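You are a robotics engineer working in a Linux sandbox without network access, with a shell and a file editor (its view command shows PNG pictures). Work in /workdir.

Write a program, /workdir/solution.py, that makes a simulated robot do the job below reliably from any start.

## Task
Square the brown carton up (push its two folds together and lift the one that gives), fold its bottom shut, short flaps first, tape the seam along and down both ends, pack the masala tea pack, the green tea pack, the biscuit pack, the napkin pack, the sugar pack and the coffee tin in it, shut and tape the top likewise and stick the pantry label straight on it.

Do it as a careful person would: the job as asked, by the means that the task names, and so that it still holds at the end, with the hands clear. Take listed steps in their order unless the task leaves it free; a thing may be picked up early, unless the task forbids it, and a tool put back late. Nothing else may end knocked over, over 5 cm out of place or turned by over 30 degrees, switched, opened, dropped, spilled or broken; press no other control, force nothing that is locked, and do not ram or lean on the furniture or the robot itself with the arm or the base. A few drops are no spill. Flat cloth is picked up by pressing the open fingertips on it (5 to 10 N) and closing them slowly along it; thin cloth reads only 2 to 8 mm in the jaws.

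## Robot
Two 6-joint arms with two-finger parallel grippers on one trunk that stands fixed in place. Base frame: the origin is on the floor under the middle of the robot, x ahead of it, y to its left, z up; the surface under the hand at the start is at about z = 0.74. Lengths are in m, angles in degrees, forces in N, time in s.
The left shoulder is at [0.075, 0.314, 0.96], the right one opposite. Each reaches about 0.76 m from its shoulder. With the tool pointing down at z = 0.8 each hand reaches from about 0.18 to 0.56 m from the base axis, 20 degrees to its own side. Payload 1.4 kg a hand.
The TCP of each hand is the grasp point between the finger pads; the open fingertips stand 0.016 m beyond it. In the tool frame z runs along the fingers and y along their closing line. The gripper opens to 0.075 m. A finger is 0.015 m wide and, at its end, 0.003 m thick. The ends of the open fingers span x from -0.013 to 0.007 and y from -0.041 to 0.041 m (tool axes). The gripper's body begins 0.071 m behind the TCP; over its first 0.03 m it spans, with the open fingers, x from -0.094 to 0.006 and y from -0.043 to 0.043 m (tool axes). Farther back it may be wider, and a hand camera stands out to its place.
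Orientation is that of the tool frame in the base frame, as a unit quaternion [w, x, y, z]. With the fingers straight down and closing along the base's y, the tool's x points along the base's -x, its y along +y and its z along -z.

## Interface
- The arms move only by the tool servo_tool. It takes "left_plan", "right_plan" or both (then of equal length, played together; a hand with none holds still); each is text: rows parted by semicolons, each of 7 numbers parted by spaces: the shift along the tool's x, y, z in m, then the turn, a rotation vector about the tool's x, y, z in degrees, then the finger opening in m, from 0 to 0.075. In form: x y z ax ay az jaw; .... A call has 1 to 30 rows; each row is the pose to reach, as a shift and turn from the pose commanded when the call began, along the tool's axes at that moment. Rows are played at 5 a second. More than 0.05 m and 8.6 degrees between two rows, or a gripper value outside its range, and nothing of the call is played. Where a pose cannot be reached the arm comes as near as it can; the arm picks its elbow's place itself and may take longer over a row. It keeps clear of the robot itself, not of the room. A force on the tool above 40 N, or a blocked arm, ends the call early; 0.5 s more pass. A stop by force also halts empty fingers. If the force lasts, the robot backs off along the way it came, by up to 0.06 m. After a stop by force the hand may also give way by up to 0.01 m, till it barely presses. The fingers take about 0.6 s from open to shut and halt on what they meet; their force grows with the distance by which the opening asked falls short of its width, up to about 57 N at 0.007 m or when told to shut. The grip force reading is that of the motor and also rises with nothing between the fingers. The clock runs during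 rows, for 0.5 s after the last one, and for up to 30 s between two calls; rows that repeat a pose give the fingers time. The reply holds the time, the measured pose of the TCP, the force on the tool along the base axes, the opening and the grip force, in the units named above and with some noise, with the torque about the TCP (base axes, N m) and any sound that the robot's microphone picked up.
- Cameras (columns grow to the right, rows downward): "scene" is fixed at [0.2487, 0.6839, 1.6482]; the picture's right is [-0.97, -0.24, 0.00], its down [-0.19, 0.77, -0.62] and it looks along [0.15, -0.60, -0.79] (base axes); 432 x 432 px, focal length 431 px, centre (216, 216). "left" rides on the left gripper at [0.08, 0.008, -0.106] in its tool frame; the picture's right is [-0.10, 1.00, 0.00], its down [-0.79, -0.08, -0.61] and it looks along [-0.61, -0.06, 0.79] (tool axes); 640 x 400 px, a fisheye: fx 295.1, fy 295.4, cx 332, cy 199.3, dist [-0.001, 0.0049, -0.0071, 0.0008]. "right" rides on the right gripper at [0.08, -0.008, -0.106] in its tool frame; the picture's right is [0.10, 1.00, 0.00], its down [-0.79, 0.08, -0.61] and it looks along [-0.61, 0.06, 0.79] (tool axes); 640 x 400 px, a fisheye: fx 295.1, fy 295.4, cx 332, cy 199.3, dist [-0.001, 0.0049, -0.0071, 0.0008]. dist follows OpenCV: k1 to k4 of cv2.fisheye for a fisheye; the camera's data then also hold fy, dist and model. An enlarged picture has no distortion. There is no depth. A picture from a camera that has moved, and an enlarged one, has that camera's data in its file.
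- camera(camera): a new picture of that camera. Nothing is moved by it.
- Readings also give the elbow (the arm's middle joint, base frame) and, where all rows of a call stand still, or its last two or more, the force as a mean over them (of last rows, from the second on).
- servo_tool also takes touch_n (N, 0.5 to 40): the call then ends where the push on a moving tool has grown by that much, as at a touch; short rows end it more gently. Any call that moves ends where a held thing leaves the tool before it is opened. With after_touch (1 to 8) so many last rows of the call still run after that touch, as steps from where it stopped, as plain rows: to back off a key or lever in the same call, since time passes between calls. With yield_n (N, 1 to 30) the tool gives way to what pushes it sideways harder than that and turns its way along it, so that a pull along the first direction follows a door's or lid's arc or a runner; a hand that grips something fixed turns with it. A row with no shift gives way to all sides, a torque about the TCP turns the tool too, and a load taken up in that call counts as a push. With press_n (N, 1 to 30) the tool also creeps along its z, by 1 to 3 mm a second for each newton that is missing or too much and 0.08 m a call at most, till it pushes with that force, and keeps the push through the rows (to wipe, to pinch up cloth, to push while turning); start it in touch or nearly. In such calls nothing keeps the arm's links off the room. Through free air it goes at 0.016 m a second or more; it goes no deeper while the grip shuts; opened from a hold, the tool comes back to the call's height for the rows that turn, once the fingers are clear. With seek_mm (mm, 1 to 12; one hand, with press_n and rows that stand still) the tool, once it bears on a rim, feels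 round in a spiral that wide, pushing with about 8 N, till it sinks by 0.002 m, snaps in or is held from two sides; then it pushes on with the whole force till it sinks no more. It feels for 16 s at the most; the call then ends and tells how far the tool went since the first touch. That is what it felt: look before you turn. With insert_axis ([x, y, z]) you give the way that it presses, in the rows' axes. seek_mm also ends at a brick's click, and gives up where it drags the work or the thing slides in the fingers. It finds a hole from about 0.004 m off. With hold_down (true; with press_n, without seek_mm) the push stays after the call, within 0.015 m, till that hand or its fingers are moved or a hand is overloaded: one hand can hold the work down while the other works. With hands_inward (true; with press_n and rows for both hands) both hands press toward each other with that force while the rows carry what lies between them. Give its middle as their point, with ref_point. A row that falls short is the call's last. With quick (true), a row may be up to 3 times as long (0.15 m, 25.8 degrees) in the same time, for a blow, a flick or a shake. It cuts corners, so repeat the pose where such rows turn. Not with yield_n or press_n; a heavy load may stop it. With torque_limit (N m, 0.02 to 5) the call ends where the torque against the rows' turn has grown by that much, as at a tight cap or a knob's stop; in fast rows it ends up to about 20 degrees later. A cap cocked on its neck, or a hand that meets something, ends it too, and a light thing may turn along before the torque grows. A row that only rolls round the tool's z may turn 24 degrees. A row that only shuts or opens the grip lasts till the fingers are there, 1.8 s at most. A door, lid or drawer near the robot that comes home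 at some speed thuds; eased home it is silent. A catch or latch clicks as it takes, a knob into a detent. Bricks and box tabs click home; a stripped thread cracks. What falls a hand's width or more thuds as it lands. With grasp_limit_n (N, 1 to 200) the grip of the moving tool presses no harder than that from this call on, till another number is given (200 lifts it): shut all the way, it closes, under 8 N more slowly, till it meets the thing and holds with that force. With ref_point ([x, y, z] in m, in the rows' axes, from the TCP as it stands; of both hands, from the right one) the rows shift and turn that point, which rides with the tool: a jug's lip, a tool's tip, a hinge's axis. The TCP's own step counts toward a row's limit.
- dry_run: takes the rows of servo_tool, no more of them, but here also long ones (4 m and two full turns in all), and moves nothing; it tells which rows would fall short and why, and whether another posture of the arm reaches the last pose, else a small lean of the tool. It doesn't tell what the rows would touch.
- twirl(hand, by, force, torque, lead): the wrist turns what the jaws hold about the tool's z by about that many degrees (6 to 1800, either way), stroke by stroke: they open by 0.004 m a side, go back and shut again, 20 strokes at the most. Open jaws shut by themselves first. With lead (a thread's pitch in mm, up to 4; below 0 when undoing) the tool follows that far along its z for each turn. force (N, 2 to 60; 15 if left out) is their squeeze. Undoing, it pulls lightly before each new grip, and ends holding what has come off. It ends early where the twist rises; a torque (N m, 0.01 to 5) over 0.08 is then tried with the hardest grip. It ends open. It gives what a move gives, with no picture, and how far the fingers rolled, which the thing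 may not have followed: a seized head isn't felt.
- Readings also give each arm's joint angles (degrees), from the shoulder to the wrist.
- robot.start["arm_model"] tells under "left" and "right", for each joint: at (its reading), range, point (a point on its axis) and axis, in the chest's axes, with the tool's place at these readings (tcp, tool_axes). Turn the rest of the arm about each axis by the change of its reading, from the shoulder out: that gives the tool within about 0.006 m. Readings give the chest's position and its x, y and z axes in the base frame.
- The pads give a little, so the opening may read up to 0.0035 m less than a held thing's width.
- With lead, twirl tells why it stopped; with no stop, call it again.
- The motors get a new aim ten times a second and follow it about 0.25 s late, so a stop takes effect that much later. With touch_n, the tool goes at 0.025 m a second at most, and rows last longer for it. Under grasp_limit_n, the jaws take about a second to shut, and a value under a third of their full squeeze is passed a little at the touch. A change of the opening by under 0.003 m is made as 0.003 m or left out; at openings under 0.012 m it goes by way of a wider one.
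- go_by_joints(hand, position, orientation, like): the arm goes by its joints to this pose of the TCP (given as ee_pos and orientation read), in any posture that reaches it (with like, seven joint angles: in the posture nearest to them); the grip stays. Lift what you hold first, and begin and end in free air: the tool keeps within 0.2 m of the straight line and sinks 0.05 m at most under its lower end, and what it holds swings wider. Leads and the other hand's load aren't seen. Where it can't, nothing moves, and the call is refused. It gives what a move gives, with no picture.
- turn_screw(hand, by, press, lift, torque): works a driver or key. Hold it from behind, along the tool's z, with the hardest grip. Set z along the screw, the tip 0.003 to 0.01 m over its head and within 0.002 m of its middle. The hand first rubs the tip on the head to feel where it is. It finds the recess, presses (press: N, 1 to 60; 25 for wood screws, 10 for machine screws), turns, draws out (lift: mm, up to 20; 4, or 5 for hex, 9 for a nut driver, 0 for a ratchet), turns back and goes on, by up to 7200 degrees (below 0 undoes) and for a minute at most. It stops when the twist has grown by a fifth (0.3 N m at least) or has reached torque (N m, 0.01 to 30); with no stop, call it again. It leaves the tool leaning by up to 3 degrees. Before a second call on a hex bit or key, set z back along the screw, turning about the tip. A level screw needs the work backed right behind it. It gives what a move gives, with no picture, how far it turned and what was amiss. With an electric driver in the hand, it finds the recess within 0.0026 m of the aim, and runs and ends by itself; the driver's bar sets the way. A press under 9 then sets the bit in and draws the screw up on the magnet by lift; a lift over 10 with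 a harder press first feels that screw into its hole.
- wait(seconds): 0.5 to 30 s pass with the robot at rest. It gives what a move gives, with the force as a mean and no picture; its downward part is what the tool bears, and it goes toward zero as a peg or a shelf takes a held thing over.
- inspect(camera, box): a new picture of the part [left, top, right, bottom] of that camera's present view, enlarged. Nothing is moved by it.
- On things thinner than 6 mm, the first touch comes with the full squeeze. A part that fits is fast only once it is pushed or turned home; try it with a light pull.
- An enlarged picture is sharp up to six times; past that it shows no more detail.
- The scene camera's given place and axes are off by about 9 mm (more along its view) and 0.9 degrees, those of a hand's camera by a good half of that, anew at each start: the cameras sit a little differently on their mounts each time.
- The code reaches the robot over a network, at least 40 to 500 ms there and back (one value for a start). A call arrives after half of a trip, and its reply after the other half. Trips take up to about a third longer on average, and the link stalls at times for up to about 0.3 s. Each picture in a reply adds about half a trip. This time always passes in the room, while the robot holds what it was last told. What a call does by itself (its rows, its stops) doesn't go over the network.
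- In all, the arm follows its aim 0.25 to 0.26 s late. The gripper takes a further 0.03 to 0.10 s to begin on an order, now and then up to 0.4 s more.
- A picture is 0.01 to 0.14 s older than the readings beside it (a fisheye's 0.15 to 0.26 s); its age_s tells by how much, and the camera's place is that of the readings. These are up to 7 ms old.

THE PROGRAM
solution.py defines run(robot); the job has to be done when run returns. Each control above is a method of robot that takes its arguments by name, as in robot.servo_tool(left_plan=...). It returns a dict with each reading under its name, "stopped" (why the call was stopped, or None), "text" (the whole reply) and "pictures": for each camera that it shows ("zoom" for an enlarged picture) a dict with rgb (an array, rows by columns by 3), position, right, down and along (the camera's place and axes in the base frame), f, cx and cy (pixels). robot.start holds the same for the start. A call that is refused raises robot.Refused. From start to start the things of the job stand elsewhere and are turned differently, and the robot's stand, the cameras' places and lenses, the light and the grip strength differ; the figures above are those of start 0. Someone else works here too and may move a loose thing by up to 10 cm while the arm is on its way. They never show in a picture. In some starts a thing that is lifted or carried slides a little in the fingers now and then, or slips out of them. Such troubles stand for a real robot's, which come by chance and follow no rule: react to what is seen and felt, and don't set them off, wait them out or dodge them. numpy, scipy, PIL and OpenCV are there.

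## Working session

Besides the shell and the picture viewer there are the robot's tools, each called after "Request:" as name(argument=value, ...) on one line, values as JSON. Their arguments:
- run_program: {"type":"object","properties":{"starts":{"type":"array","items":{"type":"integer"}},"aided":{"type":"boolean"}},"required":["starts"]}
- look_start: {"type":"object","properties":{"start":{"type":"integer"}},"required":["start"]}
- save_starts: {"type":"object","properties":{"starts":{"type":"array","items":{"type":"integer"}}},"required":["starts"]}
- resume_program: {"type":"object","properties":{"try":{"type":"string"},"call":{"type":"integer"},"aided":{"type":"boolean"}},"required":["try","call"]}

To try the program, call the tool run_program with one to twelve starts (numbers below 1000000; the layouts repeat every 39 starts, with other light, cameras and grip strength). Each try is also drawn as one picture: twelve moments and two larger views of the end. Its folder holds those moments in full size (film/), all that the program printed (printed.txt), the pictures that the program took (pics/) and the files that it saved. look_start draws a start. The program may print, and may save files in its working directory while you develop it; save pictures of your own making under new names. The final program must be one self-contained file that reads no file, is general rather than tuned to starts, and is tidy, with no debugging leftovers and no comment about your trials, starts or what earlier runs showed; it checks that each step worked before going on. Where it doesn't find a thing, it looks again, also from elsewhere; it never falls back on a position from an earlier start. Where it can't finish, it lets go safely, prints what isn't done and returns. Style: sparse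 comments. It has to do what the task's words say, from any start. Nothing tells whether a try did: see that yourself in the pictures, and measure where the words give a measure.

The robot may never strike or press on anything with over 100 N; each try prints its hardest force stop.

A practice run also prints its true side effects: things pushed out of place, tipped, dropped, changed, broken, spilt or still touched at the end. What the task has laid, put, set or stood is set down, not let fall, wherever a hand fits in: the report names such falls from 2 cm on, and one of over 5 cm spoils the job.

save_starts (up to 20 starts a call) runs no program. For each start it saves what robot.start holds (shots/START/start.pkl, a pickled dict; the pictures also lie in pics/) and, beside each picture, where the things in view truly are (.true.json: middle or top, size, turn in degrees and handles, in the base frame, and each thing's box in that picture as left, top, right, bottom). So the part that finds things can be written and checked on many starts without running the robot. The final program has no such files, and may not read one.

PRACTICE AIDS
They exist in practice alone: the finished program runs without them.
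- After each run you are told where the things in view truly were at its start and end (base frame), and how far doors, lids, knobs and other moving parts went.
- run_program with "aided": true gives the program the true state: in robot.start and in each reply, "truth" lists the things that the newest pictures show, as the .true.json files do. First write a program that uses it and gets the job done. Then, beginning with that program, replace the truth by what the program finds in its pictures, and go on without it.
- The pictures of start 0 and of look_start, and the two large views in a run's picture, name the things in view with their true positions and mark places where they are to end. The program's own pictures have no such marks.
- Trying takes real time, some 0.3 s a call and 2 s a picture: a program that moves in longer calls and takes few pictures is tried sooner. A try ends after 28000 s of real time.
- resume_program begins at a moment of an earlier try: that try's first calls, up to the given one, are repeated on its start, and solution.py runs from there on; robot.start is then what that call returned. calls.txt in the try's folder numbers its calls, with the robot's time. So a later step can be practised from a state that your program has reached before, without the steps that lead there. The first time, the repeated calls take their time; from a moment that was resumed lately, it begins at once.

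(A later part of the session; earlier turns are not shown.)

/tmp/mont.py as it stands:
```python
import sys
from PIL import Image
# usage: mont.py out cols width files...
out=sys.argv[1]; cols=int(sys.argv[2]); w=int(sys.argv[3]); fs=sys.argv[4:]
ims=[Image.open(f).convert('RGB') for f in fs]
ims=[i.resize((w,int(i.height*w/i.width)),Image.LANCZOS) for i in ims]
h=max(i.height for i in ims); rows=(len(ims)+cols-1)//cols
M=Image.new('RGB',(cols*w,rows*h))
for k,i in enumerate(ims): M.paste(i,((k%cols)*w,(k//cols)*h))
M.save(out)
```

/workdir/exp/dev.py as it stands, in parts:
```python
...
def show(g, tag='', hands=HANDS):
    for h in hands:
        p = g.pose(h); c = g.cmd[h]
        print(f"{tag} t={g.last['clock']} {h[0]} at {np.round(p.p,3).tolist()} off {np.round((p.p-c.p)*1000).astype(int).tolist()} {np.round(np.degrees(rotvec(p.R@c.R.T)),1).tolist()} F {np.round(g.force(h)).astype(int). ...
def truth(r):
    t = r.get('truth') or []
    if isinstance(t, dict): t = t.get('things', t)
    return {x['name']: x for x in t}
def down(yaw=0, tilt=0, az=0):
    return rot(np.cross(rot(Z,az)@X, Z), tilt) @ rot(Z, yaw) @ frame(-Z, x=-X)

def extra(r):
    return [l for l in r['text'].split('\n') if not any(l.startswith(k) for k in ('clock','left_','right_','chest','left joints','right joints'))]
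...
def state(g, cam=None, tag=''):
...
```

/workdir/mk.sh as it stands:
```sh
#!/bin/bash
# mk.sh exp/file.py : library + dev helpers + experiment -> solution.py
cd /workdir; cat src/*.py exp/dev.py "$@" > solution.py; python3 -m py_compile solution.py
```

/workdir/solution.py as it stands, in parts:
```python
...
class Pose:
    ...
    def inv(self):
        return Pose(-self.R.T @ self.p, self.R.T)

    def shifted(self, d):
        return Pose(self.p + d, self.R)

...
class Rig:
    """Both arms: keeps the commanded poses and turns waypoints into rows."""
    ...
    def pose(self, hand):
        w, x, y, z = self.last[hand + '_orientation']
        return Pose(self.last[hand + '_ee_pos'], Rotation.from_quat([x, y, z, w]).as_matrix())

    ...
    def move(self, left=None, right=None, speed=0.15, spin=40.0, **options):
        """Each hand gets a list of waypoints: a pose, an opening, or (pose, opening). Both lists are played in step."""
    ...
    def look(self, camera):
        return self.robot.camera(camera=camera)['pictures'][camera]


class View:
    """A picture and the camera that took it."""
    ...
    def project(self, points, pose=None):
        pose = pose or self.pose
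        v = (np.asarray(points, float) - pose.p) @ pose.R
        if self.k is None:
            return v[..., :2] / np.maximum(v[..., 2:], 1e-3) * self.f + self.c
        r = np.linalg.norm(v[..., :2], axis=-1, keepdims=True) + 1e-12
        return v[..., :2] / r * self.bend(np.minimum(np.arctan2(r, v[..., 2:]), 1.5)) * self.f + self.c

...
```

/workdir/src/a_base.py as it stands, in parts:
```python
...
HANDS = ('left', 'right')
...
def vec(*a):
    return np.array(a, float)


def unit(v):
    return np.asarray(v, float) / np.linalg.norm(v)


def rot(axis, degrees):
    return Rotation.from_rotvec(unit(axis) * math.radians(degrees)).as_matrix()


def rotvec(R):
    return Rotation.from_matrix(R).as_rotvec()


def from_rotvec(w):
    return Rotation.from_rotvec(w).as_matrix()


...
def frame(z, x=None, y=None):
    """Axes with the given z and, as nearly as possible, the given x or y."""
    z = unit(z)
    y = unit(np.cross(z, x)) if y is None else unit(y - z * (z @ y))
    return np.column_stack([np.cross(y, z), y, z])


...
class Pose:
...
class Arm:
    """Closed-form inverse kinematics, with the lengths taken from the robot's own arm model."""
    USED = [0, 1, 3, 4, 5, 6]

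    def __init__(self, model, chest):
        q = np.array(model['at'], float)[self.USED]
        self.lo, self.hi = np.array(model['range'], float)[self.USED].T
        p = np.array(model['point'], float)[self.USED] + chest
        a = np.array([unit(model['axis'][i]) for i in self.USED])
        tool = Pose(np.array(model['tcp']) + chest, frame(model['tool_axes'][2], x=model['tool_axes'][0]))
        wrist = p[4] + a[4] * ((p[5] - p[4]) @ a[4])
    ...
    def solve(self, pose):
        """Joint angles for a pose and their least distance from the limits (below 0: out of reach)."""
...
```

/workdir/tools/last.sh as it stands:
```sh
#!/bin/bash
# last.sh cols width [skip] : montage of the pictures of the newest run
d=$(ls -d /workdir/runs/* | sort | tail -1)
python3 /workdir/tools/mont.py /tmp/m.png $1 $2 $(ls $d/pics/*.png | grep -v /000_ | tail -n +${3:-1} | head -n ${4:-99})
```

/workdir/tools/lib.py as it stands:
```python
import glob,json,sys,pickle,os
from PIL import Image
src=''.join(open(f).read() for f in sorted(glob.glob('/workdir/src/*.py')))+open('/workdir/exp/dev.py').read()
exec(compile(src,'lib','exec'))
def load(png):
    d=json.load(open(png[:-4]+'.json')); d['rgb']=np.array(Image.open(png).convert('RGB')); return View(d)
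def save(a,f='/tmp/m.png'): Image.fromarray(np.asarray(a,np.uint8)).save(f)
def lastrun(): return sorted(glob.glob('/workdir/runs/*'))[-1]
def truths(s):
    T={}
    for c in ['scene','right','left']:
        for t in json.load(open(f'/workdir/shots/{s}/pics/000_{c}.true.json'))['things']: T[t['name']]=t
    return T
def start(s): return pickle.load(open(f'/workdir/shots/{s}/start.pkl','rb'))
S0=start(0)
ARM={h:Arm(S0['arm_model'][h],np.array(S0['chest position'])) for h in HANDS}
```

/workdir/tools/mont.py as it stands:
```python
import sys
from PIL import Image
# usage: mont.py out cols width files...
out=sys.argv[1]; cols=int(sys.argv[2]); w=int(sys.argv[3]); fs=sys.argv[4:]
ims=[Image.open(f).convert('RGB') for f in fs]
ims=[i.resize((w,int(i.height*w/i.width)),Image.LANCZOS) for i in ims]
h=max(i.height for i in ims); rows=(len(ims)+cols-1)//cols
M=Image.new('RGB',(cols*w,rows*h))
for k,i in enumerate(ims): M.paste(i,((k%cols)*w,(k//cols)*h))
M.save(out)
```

```bash
cd /workdir; cat > /tmp/k.py <<'E'
import sys; sys.path.insert(0,'/workdir/tools')
from lib import *
def tool(roller,t,beta,alpha,flip,back=0.19):
    b=math.radians(beta); a=math.radians(alpha)
    gx=-math.cos(b)*Z-math.sin(b)*t; gy=-math.cos(b)*t+math.sin(b)*Z; gz=np.cross(gx,gy)
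    p=roller-back*gx+0.031*gy
    return Pose(p,frame(math.sin(a)*gx-math.cos(a)*gz,y=gy*flip))
B=np.arange(-60,91,10)
for flip,alpha in ((1,15),(1,30),(1,45),(1,60),(1,90),(-1,0),(-1,25),(-1,45),(-1,90)):
  res=[]
  for td in range(0,360,15):
   t=rot(Z,td)@X
   for cx in (0.33,0.40,0.47):
    for cy in (-0.2,-0.1,0,0.1):
     s=''; sc=0; masks=[]
     for zt in (0.843,0.928):
        c=vec(cx,cy,zt)
        ms=[]
        for e in (-1,0,1):
            m=np.array([ARM['right'].solve(tool(c+e*0.137*t+(0.012-0.03*abs(e))*Z,t,b,alpha,flip))[1]>2 for b in B]); ms.append(m)
            s+=' '+''.join('#' if k else '.' for k in m)
        s+=' |'
        if not (ms[0]&ms[1]).any() or not (ms[1]&ms[2]).any(): sc-=1000; continue
        sc+=min(0,-B[ms[0]].min()-20)+min(0,B[ms[2]].max()-60)
     res.append((sc,f'f{flip} a{alpha} t{td} c{cx},{cy} {s}'))
  res.sort(key=lambda r:-r[0])
  for r in res[:4]: print(r[0],r[1],flush=True)
E
time python3 /tmp/k.py
```

```text
-30 f1 a15 t165 c0.33,-0.2  .....#########.. ...#########.... ##########...### | ......#########. .....#########.. ....####.......# |
-80 f1 a15 t60 c0.33,-0.2  #.......######.. ...########..... .#########...... | #.......###..... ..#######....... ########........ |
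-80 f1 a15 t165 c0.4,-0.2  .....#########.. ...#########.... ##########...... | ......#########. .....#########.. ..#########..... |
-90 f1 a15 t195 c0.4,0  .......########. .....#########.. ..#########..... | ........######## ......#########. ...##########... |
-30 f1 a30 t180 c0.33,-0.1  .....#########.. ....########.... .######.......## | ......#########. .....#########.. ...####.......## |
-50 f1 a30 t165 c0.4,-0.2  ......########.. ....########.... ..########....## | .......########. ......########.. ....#######....# |
-60 f1 a30 t165 c0.33,-0.2  .....########... ....########.... .########...#### | ......########.. ......#######... ......####...... |
-80 f1 a30 t210 c0.33,0  ........#######. ......########.. .....########### | ........#######. ........#######. .......#####...# |
-50 f1 a45 t165 c0.4,-0.2  ......########.. .....#######.... ...######....### | .......#######.. .......#######.. .....####......# |
-70 f1 a45 t180 c0.4,-0.1  .......#######.. .....########... ...######......# | ........#######. .......#######.. .....####......# |
-80 f1 a45 t210 c0.33,0  ........######.. ......#######... .....########.## | ........#######. ........######.. .......#####...# |
-90 f1 a45 t180 c0.47,-0.2  ........#######. .......#######.. .....########### | .........######. ........#######. .......#####...# |
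-90 f1 a60 t180 c0.47,-0.2  ........######.. .......######... ......#######.#. | .........######. ........######.. .......######... |
-100 f1 a60 t195 c0.4,-0.1  ........######.. .......######... .....#######.#.. | .........######. ........######.. ........####.... |
-100 f1 a60 t195 c0.47,-0.1  .........######. .......#######.. ......#######..# | .........######. ........#######. ........######.. |
-100 f1 a60 t210 c0.4,0  .........######. .......#######.. ......#######..# | .........######. ........#######. ........######.. |
-90 f1 a90 t180 c0.47,-0.2  ........######.. ........#####... ......####...### | .........######. .........#####.. ........##.....# |
-90 f1 a90 t195 c0.47,-0.2  ........######.. ........#####... ......########## | .........######. .........#####.. ........####...# |
-90 f1 a90 t210 c0.4,-0.1  ........######.. .......######... ......######.### | .........######. .........#####.. ........###....# |
-90 f1 a90 t225 c0.33,0  ........######.. .......######... ......######.### | .........######. .........#####.. ........####...# |
0 f-1 a0 t75 c0.4,-0.2  ..#..########... ...############# ..############## | ###############. .############### .############### |
0 f-1 a0 t75 c0.47,-0.2  ..############.. ..############## ..#############. | ################ ################ ###############. |
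0 f-1 a0 t90 c0.33,-0.2  ..#######....... ....###########. ....############ | ###############. ################ ..############## |
0 f-1 a0 t90 c0.4,-0.2  ..##########.... ..############## ..############## | ###############. ################ .############### |
0 f-1 a25 t105 c0.33,-0.2  ##############.. ###############. #############... | ###############. ###############. #############... |
0 f-1 a25 t105 c0.4,-0.2  ##############.. ################ ###############. | ###############. ################ ###############. |
0 f-1 a25 t105 c0.47,-0.2  ###############. ################ ################ | ################ ################ ################ |
0 f-1 a25 t120 c0.33,-0.2  #############... ###############. ###############. | .##############. ################ ##############.. |
-10 f-1 a45 t120 c0.4,-0.2  ...############. .##############. #############... | .....##########. ..#############. #############... |
-10 f-1 a45 t150 c0.33,0  ....###########. ################ ##############.. | .....########### ..############## #############... |
-20 f-1 a45 t135 c0.33,-0.1  ...############. ###############. #############... | ....###########. .##############. ###########..... |
-20 f-1 a45 t135 c0.4,-0.1  ....###########. .############### ##############.. | ......#########. ...############# ##############.. |
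-90 f-1 a90 t195 c0.47,-0.2  ........######.. ........#####... ......######.### | .........######. .........#####.. ........####...# |
-90 f-1 a90 t240 c0.33,0  ........######.. .......######... ......####...### | .........######. .........#####.. ........##.....# |
-100 f-1 a90 t210 c0.33,0  ........######.. ........#######. ......########## | .........######. .........######. .........###.... |
-110 f-1 a90 t165 c0.47,-0.2  .........######. ........#######. .......#######.. | .........######. .........######. .........###.... |
real	0m27.424s
user	0m25.882s
sys	0m0.091s
```

```bash
cd /workdir
cat >> exp/dev.py <<'E'
def gun_truth(T):
    t=T['red tape gun']; R=rot(Z,t['yaw'])
    return Pose(np.array(t['centre'])+R@vec(0.037,0.0095,0),R)
def gun_grip(alpha,flip,x=-0.115,z=-0.002):
    a=math.radians(alpha)
    return Pose([x,-0.027,z],frame(vec(math.sin(a),0,-math.cos(a)),y=Y*flip))
def gstate(g,cam='scene',tag=''):
    r=g.robot.camera(camera=cam); t=truth(r).get('red tape gun')
    if t: print(tag,'gun',t['centre'],t['yaw'],t['tilt'],t['handles'],'in tool',np.round(g.pose('right').inv()@np.array([t['centre'],t['handles'][0]]),3).tolist())
    else: print(tag,'gun unseen')
    return truth(r)
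def zoom(g,cam,point,half,V=None):
    V = V or (View(g.robot.start['pictures'][cam]) if cam=='scene' and cam in g.robot.start['pictures'] else View(g.look(cam)))
    c=V.project(point); r=max(half*V.f[0]/np.linalg.norm(point-V.pose.p),20); H,W=V.rgb.shape[:2]
    r=min(r,H/2-1); c=np.clip(c,r,[W-r-1,H-r-1])
    return g.robot.inspect(camera=cam,box=[int(c[0]-r),int(c[1]-r),int(c[0]+r),int(c[1]+r)])
E
cat > exp/e3.py <<'E'
def run(robot):
    g = Rig(robot)
    G = Pose(vec(0.445,-0.387,0.769)+rot(Z,13)@vec(0.037,0.0095,0),rot(Z,13))
    P = G@gun_grip(0,1)
    g.move(right=[(P.shifted(0.08*Z),0.06),P], left=Pose([0.3,0.3,0.95],down()))
    show(g,'at',['right']); g.look('right')
    g.move(right=[0.0,0.0,0.0]); show(g,'grip',['right'])
    g.move(right=P.shifted(0.05*Z),speed=0.08); show(g,'lift',['right']); gstate(g)
    G2 = Pose(G.p+vec(-0.03,0,0),rot(Z,55))
    P = G2@gun_grip(0,1)
    g.move(right=[P.shifted(0.04*Z),P],speed=0.08); show(g,'put',['right'])
    g.move(right=[0.06,0.06,P.shifted(0.08*Z)]); T=gstate(g)
    G2=gun_truth(T)
    Q=G2@gun_grip(0,-1,x=-0.08)
    print(g.arm['right'].solve(Q))
    up=P.shifted(0.08*Z)
    g.move(right=[Pose(up.p,rot(Z,-90)@up.R),Q.shifted(0.08*Z),Q]); show(g,'at2',['right']); g.look('right')
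    g.move(right=[0.0,0.0,0.0]); show(g,'grip',['right'])
    g.move(right=Q.shifted(0.10*Z),speed=0.08); show(g,'lift',['right']); gstate(g)
    H=Pose([0.36,-0.22,1.02],frame(X,x=-Z))
    M=Pose([0.38,-0.3,0.98],frame(vec(1,0,-1),x=-Z))
    g.move(right=[M,H]); show(g,'hang',['right']); gstate(g)
    zoom(g,'scene',H.p-0.07*Z,0.2)
E
./mk.sh exp/e3.py
```

```text
(no output)
```

Request:
run_program(starts=[3], aided=true)

```text
start 3: the program ran to its end; ended at 32 s after 16 calls; force stops 0; side effects: st gun is still touched; picture: runs/007_start3/film.png
truly, at the start (base frame, m): brown carton middle [0.328, -0.017, 0.742], turned -93.0 degrees; masala tea pack middle [0.52, 0.28, 0.76], turned -1.0 degrees; brown carton inside top [0.284, -0.015, 0.828], turned -93.0 degrees; green tea pack middle [0.282, 0.382, 0.76], turned -158.0 degrees; biscuit pack middle [0.581, -0.032, 0.755], turned -87.0 degrees; napkin pack middle [0.407, 0.249, 0.753], turned 154.0 degrees; sugar pack middle [0.286, 0.231, 0.757], turned 143.0 degrees; coffee tin middle [0.544, 0.103, 0.76], turned 125.0 degrees; pantry label middle [0.687, -0.228, 0.815], turned -55.0 degrees; brown carton front bottom flap middle [0.235, -0.013, 0.742], turned to 0.0 degrees (shut 90.0, open 0.0); brown carton left bottom flap middle [0.24, 0.027, 0.749], turned to 0.0 degrees (shut 90.0, open 0.0); brown carton left wall middle [0.33, 0.023, 0.749], turned to 2.0 degrees (shut 90.0, open 0.0); brown carton back bottom flap middle [0.227, -0.183, 0.752], turned to 0.0 degrees (shut 90.0, open 0.0); brown carton back wall middle [0.321, -0.187, 0.752], turned to 178.0 degrees (shut 90.0, open 0.0); brown carton left top flap middle [0.42, 0.019, 0.749], turned to 0.0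 degrees (shut 90.0, open 0.0); brown carton front top flap middle [0.422, -0.021, 0.742], turned to 0.0 degrees (shut 90.0, open 0.0)
truly, at the end (base frame, m): brown carton middle [0.328, -0.017, 0.742], turned -93.0 degrees; masala tea pack middle [0.52, 0.28, 0.76], turned -1.0 degrees; brown carton inside top [0.284, -0.015, 0.828], turned -93.0 degrees; green tea pack middle [0.282, 0.382, 0.76], turned -158.0 degrees; biscuit pack middle [0.581, -0.032, 0.755], turned -87.0 degrees; napkin pack middle [0.407, 0.249, 0.753], turned 154.0 degrees; sugar pack middle [0.286, 0.231, 0.757], turned 143.0 degrees; coffee tin middle [0.544, 0.103, 0.76], turned 125.0 degrees; pantry label middle [0.687, -0.228, 0.815], turned -55.0 degrees; red tape gun middle [0.376, -0.242, 0.946], turned -13.0 degrees; brown carton back wall middle [0.321, -0.187, 0.752], turned to 178.0 degrees (shut 90.0, open 0.0); brown carton right wall middle [0.319, -0.227, 0.745], turned to 2.0 degrees (shut 90.0, open 0.0); brown carton back top flap middle [0.414, -0.191, 0.752], turned to 0.0 degrees (shut 90.0, open 0.0); brown carton right top flap middle [0.409, -0.231, 0.745], turned to -0.0 degrees (shut 90.0, open 0.0); brown carton back bottom flap middle [0.227, -0.183, 0.752], turned to 0.0 degrees (shut 90.0, open 0.0); brown carton right bottom flap middle [0.229, -0.223, 0.745], turned to -0.0 degrees (shut 90.0, open 0.0)
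truly, parts that move: brown carton front bottom flap turns from 90 (shut) to 0 (open) degrees: 0 at the start, 0 to 0 on the way, 0 at the end; brown carton left bottom flap turns from 90 (shut) to 0 (open) degrees: 0 at the start, 0 to 0 on the way, 0 at the end; brown carton left wall turns from 90 (shut) to 0 (open) degrees: 2 at the start, 2 to 2 on the way, 2 at the end; brown carton back bottom flap turns from 90 (shut) to 0 (open) degrees: 0 at the start, 0 to 0 on the way, 0 at the end; brown carton back wall turns from 90 (shut) to 0 (open) degrees: 178 at the start, 178 to 178 on the way, 178 at the end; brown carton left top flap turns from 90 (shut) to 0 (open) degrees: 0 at the start, 0 to 0 on the way, 0 at the end; brown carton front top flap turns from 90 (shut) to 0 (open) degrees: 0 at the start, 0 to 0 on the way, 0 at the end; brown carton right top flap turns from 90 (shut) to 0 (open) degrees: -0 at the start, -0 to -0 on the way, -0 at the end
at t=4.2 r at [0.375, -0.421, 0.77] off [2, 0, 3] [-0.3, -0.2, 0.1] F [1, -1, 1] w 0.059 q [-17, 37, 106, 36, 90, -30] 
grip t=6.4 r at [0.374, -0.422, 0.768] off [1, 0, 1] [0.0, -0.1, -0.1] F [-1, 0, 0] w 0.0218 q [-17, 37, 106, 36, 90, -30] 
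lift t=8.1 r at [0.361, -0.419, 0.807] off [-12, 2, -10] [0.5, 2.9, -0.0] F [-2, 0, -6] w 0.0218 q [-17, 33, 104, 46, 90, -30] 
 gun [0.431, -0.385, 0.802] 14.0 3 [[0.345, -0.425, 0.807]] in tool [[-0.076, 0.017, 0.001], [0.017, -0.002, 0.0]]
put t=11.3 r at [0.403, -0.479, 0.771] off [-2, 0, 4] [-0.0, 0.3, 0.0] F [-3, 0, 3] w 0.0218 q [-21, 41, 99, 40, 90, -76] 
 gun [0.433, -0.407, 0.769] 56.0 0 [[0.396, -0.495, 0.769]] in tool [[-0.076, 0.016, 0.073], [0.018, -0.004, 0.073]]
(array([-29.15522935,  39.81042923, 101.99380563,  38.19576514,
        90.        ,  94.84477065]), np.float64(23.155229350608323))
at2 t=20.0 r at [0.425, -0.456, 0.769] off [1, -3, 2] [-0.2, -0.4, 0.1] F [-2, 1, 1] w 0.0598 q [-30, 40, 102, 38, 90, 94] 
grip t=22.3 r at [0.424, -0.455, 0.769] off [0, -3, 2] [-0.1, -0.3, 0.1] F [0, -1, 2] w 0.0221 q [-30, 40, 102, 38, 90, 94] 
lift t=24.6 r at [0.416, -0.453, 0.853] off [-7, -1, -14] [-0.7, 2.5, 0.3] F [-1, 0, -5] w 0.0218 q [-29, 31, 94, 57, 92, 95] 
 gun [0.424, -0.409, 0.822] 57.0 19 [[0.391, -0.492, 0.852]] in tool [[0.042, -0.017, 0.03], [-0.046, 0.001, 0.002]]
hang t=30.6 r at [0.353, -0.223, 0.988] off [-7, -3, -32] [-2.8, 6.4, 0.6] F [0, -1, 0] w 0.0218 q [30, -40, 168, -30, 120, 1] 
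 gun [0.376, -0.242, 0.946] -13.0 104 [[0.353, -0.22, 1.036]] in tool [[0.04, -0.017, 0.027], [-0.048, 0.001, -0.005]]
```

```bash
cd /workdir; tools/last.sh 4 380
```

```text
(no output)
```

View /tmp/m.png

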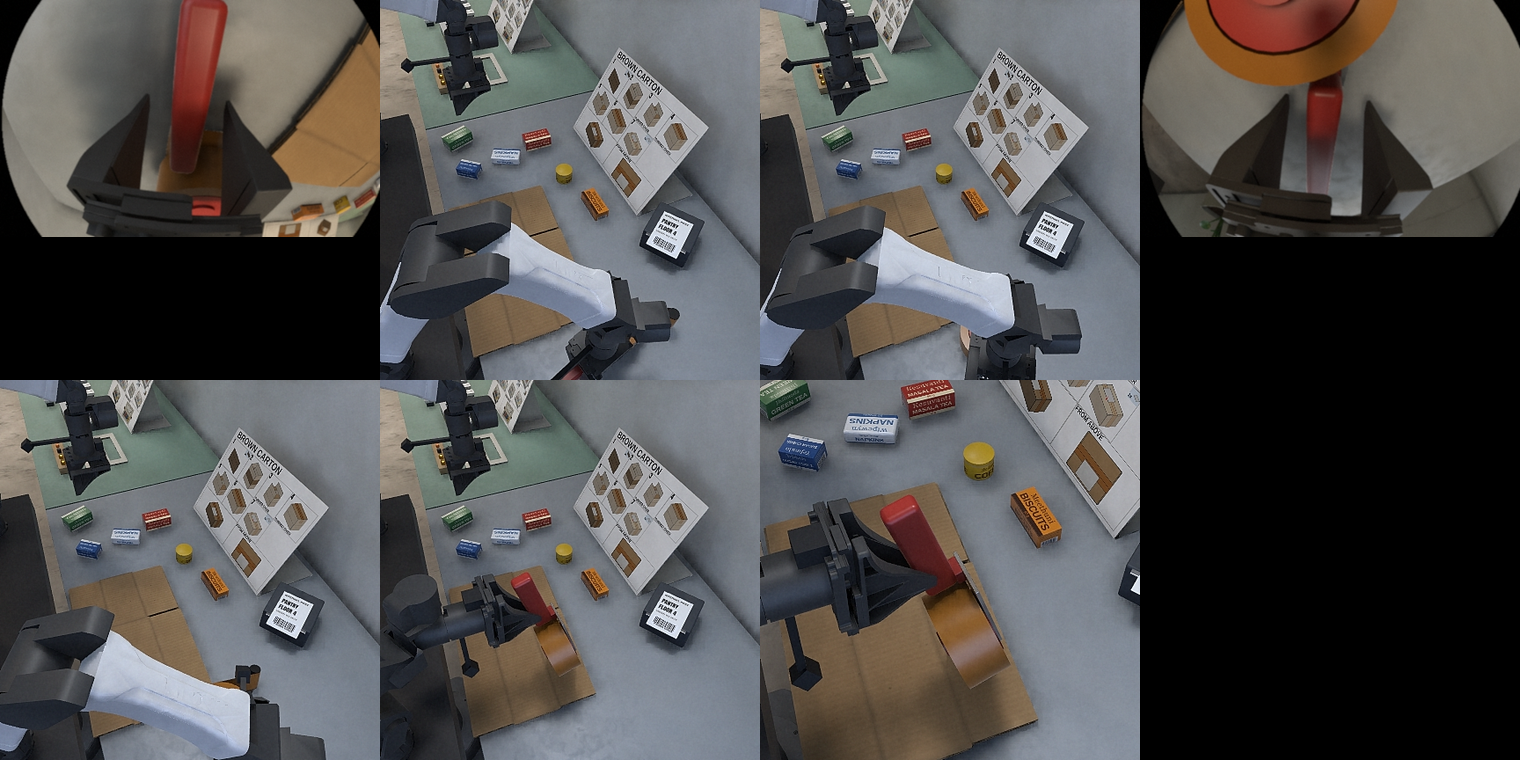

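```bash
cd /workdir; cat runs/007_start3/calls.txt | tr '\n' ';'; cat >> exp/dev.py <<'E'
def gun_full(g,T):
    t=T['red tape gun']; c,h=np.array(t['centre']),np.array(t['handles'][0])
    gy=g.pose('right').R[:,1]
    d=c-h
    gy=gy*np.sign(gy@d) if abs(gy@d)>0.006 else gy
    e=unit(d); n=unit(gy-e*(e@gy)); a=math.atan2(0.0175,0.093)
    gx=e*math.cos(a)-n*math.sin(a); gy=e*math.sin(a)+n*math.cos(a)
    R=np.column_stack([gx,gy,np.cross(gx,gy)])
    return Pose(c+R@vec(0.037,0.0095,0),R)
def inhand(g,tag='',cam=None):
    T=truth(g.robot.camera(camera=cam) if cam else g.last)
    if 'red tape gun' not in T: print(tag,'unseen'); return
    G=gun_full(g,T); P=G.inv()@g.pose('right')
    print(tag,'tcp in gun',np.round(P.p,3).tolist(),'alpha',round(math.degrees(math.atan2(P.R[0,2],-P.R[2,2])),1),'skew',round(math.degrees(math.asin(P.R[0,1])),1),'roller',np.round(G@vec(0.1045,-0.058,0),3).tolist(), 'gripF',g.last['right_grasp_force'])
    return P
E
cat > exp/e3.py <<'E'
def run(robot):
    g = Rig(robot)
    T=gstate(g)
    G2=gun_truth(T)
    up=g.pose('right')
    g.move(right=Pose(up.p,rot(Z,-90)@up.R))
    for a,x,z in ((0,-0.105,-0.002),(0,-0.085,-0.009),(25,-0.10,-0.006),(35,-0.10,-0.006),(25,-0.125,-0.006)):
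        Q=G2@gun_grip(a,-1,x=x,z=z)
        print(a,x,z,np.round(g.arm['right'].solve(Q)[0]))
        g.move(right=[Q.shifted(0.06*Z),Q,Q])
        g.move(right=[0.0,0.0,0.0]); inhand(g,'  grip')
        g.move(right=[Q.shifted(0.10*Z)]*4,speed=0.08); inhand(g,'  lift')
        robot.wait(seconds=3); inhand(g,'  wait','scene')
        g.move(right=[Q.shifted(0.02*Z),Q],speed=0.08)
        g.move(right=[0.06,0.06,Q.shifted(0.06*Z)]); G2=gun_truth(truth(g.last))
E
./mk.sh exp/e3.py
```

```text
1 4.2 s servo_tool;2 4.5 s camera;3 6.4 s servo_tool;4 8.1 s servo_tool;5 8.4 s camera;6 11.3 s servo_tool;7 13.3 s servo_tool;8 13.6 s camera;9 20.0 s servo_tool;10 20.3 s camera;11 22.3 s servo_tool;12 24.6 s servo_tool;13 25.0 s camera;14 30.6 s servo_tool;15 30.9 s camera;16 31.4 s inspect;
```

Request:
resume_program(try="007_start3", call=7, aided=true)

```text
start 3: the program ran to its end; ended at 95 s after 37 calls; force stops 0; side effects: none; picture: runs/008_start3/film.png
truly, at the start (base frame, m): brown carton middle [0.328, -0.017, 0.742], turned -93.0 degrees; masala tea pack middle [0.52, 0.28, 0.76], turned -1.0 degrees; brown carton inside top [0.284, -0.015, 0.828], turned -93.0 degrees; green tea pack middle [0.282, 0.382, 0.76], turned -158.0 degrees; biscuit pack middle [0.581, -0.032, 0.755], turned -87.0 degrees; napkin pack middle [0.407, 0.249, 0.753], turned 154.0 degrees; sugar pack middle [0.286, 0.231, 0.757], turned 143.0 degrees; coffee tin middle [0.544, 0.103, 0.76], turned 125.0 degrees; pantry label middle [0.687, -0.228, 0.815], turned -55.0 degrees; brown carton front bottom flap middle [0.235, -0.013, 0.742], turned to 0.0 degrees (shut 90.0, open 0.0); brown carton left bottom flap middle [0.24, 0.027, 0.749], turned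 to 0.0 degrees (shut 90.0, open 0.0); brown carton left wall middle [0.33, 0.023, 0.749], turned to 2.0 degrees (shut 90.0, open 0.0); brown carton back bottom flap middle [0.227, -0.183, 0.752], turned to 0.0 degrees (shut 90.0, open 0.0); brown carton back wall middle [0.321, -0.187, 0.752], turned to 178.0 degrees (shut 90.0, open 0.0); brown carton left top flap middle [0.42, 0.019, 0.749], turned to 0.0 degrees (shut 90.0, open 0.0); brown carton front top flap middle [0.422, -0.021, 0.742], turned to 0.0 degrees (shut 90.0, open 0.0)
truly, at the end (base frame, m): brown carton middle [0.328, -0.017, 0.742], turned -93.0 degrees; masala tea pack middle [0.52, 0.28, 0.76], turned -1.0 degrees; brown carton inside top [0.284, -0.015, 0.828], turned -93.0 degrees; green tea pack middle [0.282, 0.382, 0.76], turned -158.0 degrees; biscuit pack middle [0.581, -0.032, 0.755], turned -87.0 degrees; napkin pack middle [0.407, 0.249, 0.753], turned 154.0 degrees; sugar pack middle [0.286, 0.231, 0.757], turned 143.0 degrees; coffee tin middle [0.544, 0.103, 0.76], turned 125.0 degrees; pantry label middle [0.687, -0.228, 0.815], turned -55.0 degrees; red tape gun middle [0.449, -0.447, 0.769], turned 71.0 degrees; brown carton right top flap middle [0.409, -0.231, 0.745], turned to -0.0 degrees (shut 90.0, open 0.0); brown carton right wall middle [0.319, -0.227, 0.745], turned to 2.0 degrees (shut 90.0, open 0.0); brown carton left wall middle [0.33, 0.023, 0.749], turned to 2.0 degrees (shut 90.0, open 0.0); brown carton left bottom flap middle [0.24, 0.027, 0.749], turned to 0.0 degrees (shut 90.0, open 0.0); brown carton back top flap middle [0.414, -0.191, 0.752], turned to 0.0 degrees (shut 90.0, open 0.0); brown carton left top flap middle [0.42, 0.019, 0.749], turned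 to 0.0 degrees (shut 90.0, open 0.0)
truly, parts that move: brown carton front bottom flap turns from 90 (shut) to 0 (open) degrees: 0 at the start, 0 to 0 on the way, 0 at the end; brown carton left bottom flap turns from 90 (shut) to 0 (open) degrees: 0 at the start, 0 to 0 on the way, 0 at the end; brown carton left wall turns from 90 (shut) to 0 (open) degrees: 2 at the start, 2 to 2 on the way, 2 at the end; brown carton back bottom flap turns from 90 (shut) to 0 (open) degrees: 0 at the start, 0 to 0 on the way, 0 at the end; brown carton back wall turns from 90 (shut) to 0 (open) degrees: 178 at the start, 178 to 178 on the way, 178 at the end; brown carton left top flap turns from 90 (shut) to 0 (open) degrees: 0 at the start, 0 to 0 on the way, 0 at the end; brown carton front top flap turns from 90 (shut) to 0 (open) degrees: 0 at the start, 0 to 0 on the way, 0 at the end; brown carton right top flap turns from 90 (shut) to 0 (open) degrees: -0 at the start, -0 to -0 on the way, -0 at the end
 gun [0.433, -0.407, 0.769] 56.0 0 [[0.396, -0.495, 0.769]] in tool [[-0.076, 0.016, 0.073], [0.018, -0.004, 0.073]]
0 -0.105 -0.002 [-33.  40. 102.  38.  90.  91.]
  grip tcp in gun [-0.104, -0.028, 0.004] alpha -0.2 skew -1.4 roller [0.551, -0.314, 0.77] gripF 49.9
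  lift tcp in gun [-0.081, -0.015, 0.099] alpha -0.7 skew -1.1 roller [0.548, -0.342, 0.769] gripF 38.6
  wait tcp in gun [-0.081, -0.015, 0.099] alpha -0.7 skew -1.1 roller [0.548, -0.342, 0.769] gripF 38.6
0 -0.085 -0.009 [-32.  51.  84.  46.  90.  79.]
  grip tcp in gun [-0.086, -0.028, -0.005] alpha -0.0 skew -0.4 roller [0.546, -0.329, 0.769] gripF 50.1
  lift tcp in gun [-0.085, -0.027, -0.003] alpha 1.4 skew -0.8 roller [0.539, -0.332, 0.834] gripF 50.0
  wait tcp in gun [-0.085, -0.028, -0.004] alpha 2.1 skew -0.8 roller [0.538, -0.333, 0.833] gripF 50.0
25 -0.1 -0.006 [-42.  62.  69.  58.  67.  67.]
  grip tcp in gun [-0.099, -0.028, -0.004] alpha 25.6 skew -0.7 roller [0.544, -0.328, 0.768] gripF 50.4
  lift tcp in gun [-0.098, -0.027, -0.003] alpha 25.6 skew -1.0 roller [0.537, -0.335, 0.831] gripF 50.0
  wait tcp in gun [-0.098, -0.027, -0.003] alpha 25.6 skew -1.0 roller [0.537, -0.335, 0.831] gripF 50.0
35 -0.1 -0.006 [-45.  70.  59.  68.  59.  61.]
  grip tcp in gun [-0.102, -0.028, -0.003] alpha 35.4 skew -0.4 roller [0.542, -0.329, 0.768] gripF 50.1
  lift tcp in gun [-0.101, -0.027, 0.0] alpha 35.8 skew -0.3 roller [0.535, -0.335, 0.824] gripF 49.4
  wait tcp in gun [-0.101, -0.027, -0.001] alpha 36.5 skew -0.3 roller [0.535, -0.335, 0.822] gripF 49.4
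25 -0.125 -0.006 [-45.  66.  62.  64.  67.  63.]
  grip tcp in gun [-0.125, -0.028, -0.004] alpha 25.8 skew -0.8 roller [0.54, -0.327, 0.769] gripF 49.3
  lift tcp in gun [-0.124, -0.027, -0.002] alpha 27.1 skew -1.0 roller [0.533, -0.337, 0.819] gripF 50.3
  wait tcp in gun [-0.124, -0.027, -0.002] alpha 27.0 skew -1.1 roller [0.533, -0.337, 0.82] gripF 50.3
```

```bash
cd /workdir; cat >> src/a_base.py <<'E'

    def forward(self, q):
        """The tool's pose and the Jacobian (6 x 6, per radian, about the TCP)."""
        heading, lift, bend, wrist, yaw, roll = np.radians(q - (0, 0, self.crook, -self.crook, 90, 0))
        heading, yaw, roll = -self.side * heading, self.side * yaw, self.side * roll
        r, n = vec(math.cos(heading), math.sin(heading), 0), vec(-math.sin(heading), math.cos(heading), 0)
        points = [self.base, self.base + self.offset * r]
        for pitch, length in ((lift, self.upper), (lift + bend, self.fore), (lift + bend + wrist, self.link)):
            a = math.sin(pitch) * r + math.cos(pitch) * Z
            points.append(points[-1] + length * a)
        b = np.cross(a, n)
        z = math.cos(yaw) * a + math.sin(yaw) * n
        R = frame(z, x=math.sin(roll) * np.cross(z, b) - math.cos(roll) * b)
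        pose = Pose(points[-1] - R @ self.wrist, R)
        axes = np.array([-self.side * Z, n, n, n, self.side * b, -self.side * z])
        return pose, np.vstack([np.cross(axes, pose.p - np.array(points + points[-1:])).T, axes.T])

    def braced(self, pose, loads):
        """The command under which the soft joints rest at this pose with these (point, force) loads on the hand."""
        q = self.solve(pose)[0]
        reached, J = self.forward(q)
        torque = sum(J.T @ np.r_[f, np.cross(p - pose.p, f)] for p, f in loads)
        return self.forward(q - np.degrees(torque / self.STIFFNESS))[0] @ reached.inv() @ pose
E
sed -i 's/^    USED = \[0, 1, 3, 4, 5, 6\]/&\n    STIFFNESS = vec(80, 80, 80, 10, 10, 10)/' src/a_base.py
cat > /tmp/k.py <<'E'
import sys; sys.path.insert(0,'/workdir/tools')
from lib import *
for h in HANDS:
    A=ARM[h]; q=vec(20,30,100,20,70,40); P,J=A.forward(q); print(np.round(A.solve(P)[0],2))
    Jn=np.array([np.r_[(A.forward(q+0.01*e)[0].p-P.p),rotvec(A.forward(q+0.01*e)[0].R@P.R.T)]/math.radians(0.01) for e in np.eye(6)]).T
    print(np.abs(J-Jn).max())
A=ARM['right']
# observed: hang
H=Pose([0.36,-0.22,1.02],frame(X,x=-Z)); M=Pose(H.p+vec(-7,-3,-32)/1000,from_rotvec(np.radians([-2.8,6.4,0.6]))@H.R)
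q=A.solve(M)[0]; dq=q-A.solve(H)[0]; J=A.forward(q)[1]; c=vec(0.385,-0.245,0.93); f=vec(0,0,-1)
print(np.round(dq,2), np.round(np.degrees(J.T@np.r_[f,np.cross(c-M.p,f)]/A.STIFFNESS),2))
E
python3 /tmp/k.py; tr '\n' ';' < runs/008_start3/calls.txt
```

```text
[ 20.  30. 100.  20.  70.  40.]
3.6033873013555096e-05
[ 20.  30. 100.  20.  70.  40.]
3.602812712995285e-05
[-0.47  0.2   0.99  6.2  -1.12  0.91] [ 0.    0.21  0.33  1.3  -0.09  0.14]
1 4.2 s servo_tool;2 4.5 s camera;3 6.4 s servo_tool;4 8.1 s servo_tool;5 8.4 s camera;6 11.3 s servo_tool;7 13.3 s servo_tool;8 13.7 s camera;9 17.1 s servo_tool;10 21.0 s servo_tool;11 22.8 s servo_tool;12 25.1 s servo_tool;13 28.9 s wait;14 29.4 s camera;15 31.9 s servo_tool;16 34.1 s servo_tool;17 36.0 s servo_tool;18 37.8 s servo_tool;19 40.7 s servo_tool;20 44.7 s wait;21 45.0 s camera;22 47.4 s servo_tool;23 49.2 s servo_tool;24 51.5 s servo_tool;25 53.1 s servo_tool;26 56.0 s servo_tool;27 59.8 s wait;28 60.2 s camera;29 62.6 s servo_tool;30 64.4 s servo_tool;31 66.3 s servo_tool;32 68.2 s servo_tool;33 71.0 s servo_tool;34 74.9 s wait;35 75.2 s camera;36 77.7 s servo_tool;37 79.7 s servo_tool;38 81.5 s servo_tool;39 83.4 s servo_tool;40 86.2 s servo_tool;41 90.1 s wait;42 90.4 s camera;43 92.8 s servo_tool;44 94.8 s servo_tool;
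```

```bash
cd /workdir; cat >> exp/dev.py <<'E'
ROLLER=vec(0.1045,-0.058,0)
def gun_at(roller,t,beta):
    b=math.radians(beta)
    gx=-math.cos(b)*Z-math.sin(b)*t; gy=-math.cos(b)*t+math.sin(b)*Z
    R=np.column_stack([gx,gy,np.cross(gx,gy)])
    return Pose(roller-R@ROLLER,R)
def gun_cmd(g,G,grip,push=0*Z):
    return g.arm['right'].braced(G@grip,[(G@vec(-0.01,-0.015,0),-4.2*Z),(G@ROLLER,-push)])
E
cat > exp/e4.py <<'E'
def run(robot):
    g = Rig(robot)
    T=gstate(g)
    G2=gun_truth(T)
    grip=gun_grip(25,-1,x=-0.095,z=-0.011)
    Q=G2@grip
    g.move(right=[Q.shifted(0.06*Z),Q,Q])
    g.move(right=[0.0,0.0,0.0]); inhand(g,'  grip')
    g.move(right=[Q.shifted(0.15*Z)]*2,speed=0.08); grip=inhand(g,'  lift')
    t=rot(Z,90)@X
    def go(y,z,b,push=0*Z,speed=0.08,tag='',**kw):
        G=gun_at(vec(0.41,y,z),t,b); c=gun_cmd(g,G,grip,push)
        g.move(right=c,speed=speed,**kw); show(g,tag,['right']); inhand(g,'   '); print('   ',extra(g.last))
    L=Pose([0.33,0.085,0.762],rot(X,-25)@down())
    go(-0.26,0.82,0,left=[(L.shifted(0.05*Z),0.0)],speed=0.15)
    g.move(left=L.shifted(-0.02*Z),speed=0.05)
    go(-0.26,0.768,0,tag='touch')
    go(-0.26,0.768,0,-5*Z,tag='press')
    zoom(g,'scene',vec(0.41,-0.22,0.77),0.12)
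    go(-0.16,0.768,0,-5*Z,tag='roll',speed=0.05)
    zoom(g,'scene',vec(0.41,-0.22,0.77),0.12)
    go(-0.14,0.80,0,tag='lift',speed=0.05)
    zoom(g,'scene',vec(0.41,-0.22,0.77),0.12)
    state(g)
E
./mk.sh exp/e4.py
```

```text
(no output)
```

Request:
resume_program(try="008_start3", call=23, aided=true)

```text
start 3: the program ran to its end; ended at 75 s after 16 calls; force stops 0; side effects: st carton left is still touched; st gun is still touched; picture: runs/009_start3/film.png
truly, at the start (base frame, m): brown carton middle [0.328, -0.017, 0.742], turned -93.0 degrees; masala tea pack middle [0.52, 0.28, 0.76], turned -1.0 degrees; brown carton inside top [0.284, -0.015, 0.828], turned -93.0 degrees; green tea pack middle [0.282, 0.382, 0.76], turned -158.0 degrees; biscuit pack middle [0.581, -0.032, 0.755], turned -87.0 degrees; napkin pack middle [0.407, 0.249, 0.753], turned 154.0 degrees; sugar pack middle [0.286, 0.231, 0.757], turned 143.0 degrees; coffee tin middle [0.544, 0.103, 0.76], turned 125.0 degrees; pantry label middle [0.687, -0.228, 0.815], turned -55.0 degrees; brown carton front bottom flap middle [0.235, -0.013, 0.742], turned to 0.0 degrees (shut 90.0, open 0.0); brown carton left bottom flap middle [0.24, 0.027, 0.749], turned to 0.0 degrees (shut 90.0, open 0.0); brown carton left wall middle [0.33, 0.023, 0.749], turned to 2.0 degrees (shut 90.0, open 0.0); brown carton back bottom flap middle [0.227, -0.183, 0.752], turned to 0.0 degrees (shut 90.0, open 0.0); brown carton back wall middle [0.321, -0.187, 0.752], turned to 178.0 degrees (shut 90.0, open 0.0); brown carton left top flap middle [0.42, 0.019, 0.749], turned to 0.0 degrees (shut 90.0, open 0.0); brown carton front top flap middle [0.422, -0.021, 0.742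], turned to 0.0 degrees (shut 90.0, open 0.0)
truly, at the end (base frame, m): brown carton middle [0.329, -0.02, 0.742], turned -93.0 degrees; masala tea pack middle [0.52, 0.28, 0.76], turned -1.0 degrees; brown carton inside top [0.284, -0.018, 0.828], turned -93.0 degrees; green tea pack middle [0.282, 0.382, 0.76], turned -158.0 degrees; biscuit pack middle [0.581, -0.032, 0.755], turned -87.0 degrees; napkin pack middle [0.407, 0.249, 0.753], turned 154.0 degrees; sugar pack middle [0.286, 0.231, 0.757], turned 143.0 degrees; coffee tin middle [0.544, 0.103, 0.76], turned 125.0 degrees; pantry label middle [0.687, -0.228, 0.815], turned -55.0 degrees; brown carton left wall middle [0.331, 0.02, 0.749], turned to 2.0 degrees (shut 90.0, open 0.0); red tape gun middle [0.407, -0.182, 0.974], turned 78.0 degrees; brown carton left top flap middle [0.42, 0.016, 0.749], turned to 0.0 degrees (shut 90.0, open 0.0); brown carton left bottom flap middle [0.241, 0.025, 0.749], turned to 0.0 degrees (shut 90.0, open 0.0); brown carton front top flap middle [0.422, -0.024, 0.742], turned to 0.0 degrees (shut 90.0, open 0.0); brown carton front bottom flap middle [0.235, -0.015, 0.742], turned to 0.0 degrees (shut 90.0, open 0.0); brown carton back wall middle [0.321, -0.189, 0.752], turned to 178.0 degrees (shut 90.0, open 0.0)
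truly, parts that move: brown carton front bottom flap turns from 90 (shut) to 0 (open) degrees: 0 at the start, 0 to 0 on the way, 0 at the end; brown carton left bottom flap turns from 90 (shut) to 0 (open) degrees: 0 at the start, 0 to 0 on the way, 0 at the end; brown carton left wall turns from 90 (shut) to 0 (open) degrees: 2 at the start, 2 to 2 on the way, 2 at the end; brown carton back bottom flap turns from 90 (shut) to 0 (open) degrees: 0 at the start, 0 to 0 on the way, 0 at the end; brown carton back wall turns from 90 (shut) to 0 (open) degrees: 178 at the start, 178 to 178 on the way, 178 at the end; brown carton left top flap turns from 90 (shut) to 0 (open) degrees: 0 at the start, 0 to 0 on the way, 0 at the end; brown carton front top flap turns from 90 (shut) to 0 (open) degrees: 0 at the start, 0 to 0 on the way, 0 at the end; brown carton right top flap turns from 90 (shut) to 0 (open) degrees: -0 at the start, -0 to -0 on the way, 0 at the end
 gun [0.425, -0.414, 0.771] 88.0 3 [[0.439, -0.508, 0.766]] in tool [[0.061, -0.047, 0.048], [-0.021, 0.001, 0.051]]
  grip tcp in gun [-0.101, -0.027, 0.002] alpha 21.9 skew -0.9 roller [0.478, -0.273, 0.776] gripF 50.3
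  lift tcp in gun [-0.1, -0.028, 0.004] alpha 23.0 skew -0.7 roller [0.474, -0.279, 0.864] gripF 50.1
 t=61.5 r at [0.409, -0.29, 1.054] off [-10, 0, -6] [2.9, 7.1, -1.4] F [2, 1, 0] w 0.0218 q [2, -29, 134, 8, 92, 5] 
    tcp in gun [-0.099, -0.026, -0.003] alpha 24.2 skew -0.6 roller [0.412, -0.249, 0.852] gripF 49.7
    []
touch t=65.4 r at [0.407, -0.286, 1.001] off [-14, 3, -6] [2.8, 7.2, -0.9] F [1, -1, -2] w 0.0218 q [3, -28, 145, -4, 92, 5] 
    tcp in gun [-0.099, -0.027, -0.003] alpha 23.6 skew -0.5 roller [0.408, -0.246, 0.799] gripF 50.5
    []
press t=66.9 r at [0.389, -0.286, 0.969] off [-14, 6, 3] [2.7, 5.7, -1.2] F [3, -1, -3] w 0.0218 q [3, -27, 146, 1, 93, 4] 
    tcp in gun [-0.101, -0.027, -0.003] alpha 24.1 skew -1.2 roller [0.365, -0.252, 0.766] gripF 49.6
    []
roll t=70.7 r at [0.39, -0.194, 0.972] off [-12, 0, 7] [0.8, 5.1, -0.4] F [-1, -2, -4] w 0.0218 q [27, -20, 141, 2, 114, 14] 
    tcp in gun [-0.102, -0.027, -0.003] alpha 23.7 skew -0.3 roller [0.365, -0.166, 0.767] gripF 49.9
    []
lift t=74.2 r at [0.409, -0.169, 1.038] off [-8, -3, 3] [-0.2, 5.5, -0.2] F [-2, -2, -6] w 0.0218 q [31, -20, 131, 4, 118, 16] 
    tcp in gun [-0.101, -0.026, -0.003] alpha 23.5 skew -0.5 roller [0.409, -0.127, 0.835] gripF 50.1
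    []
 C [0.329, -0.02, 0.742] yaw -93.0 tilt 0 bw=178 fbf=0 ftf=0 lbf=0 ltf=0 lw=2
```

```bash
cd /workdir; tools/last.sh 4 400
```

```text
(no output)
```

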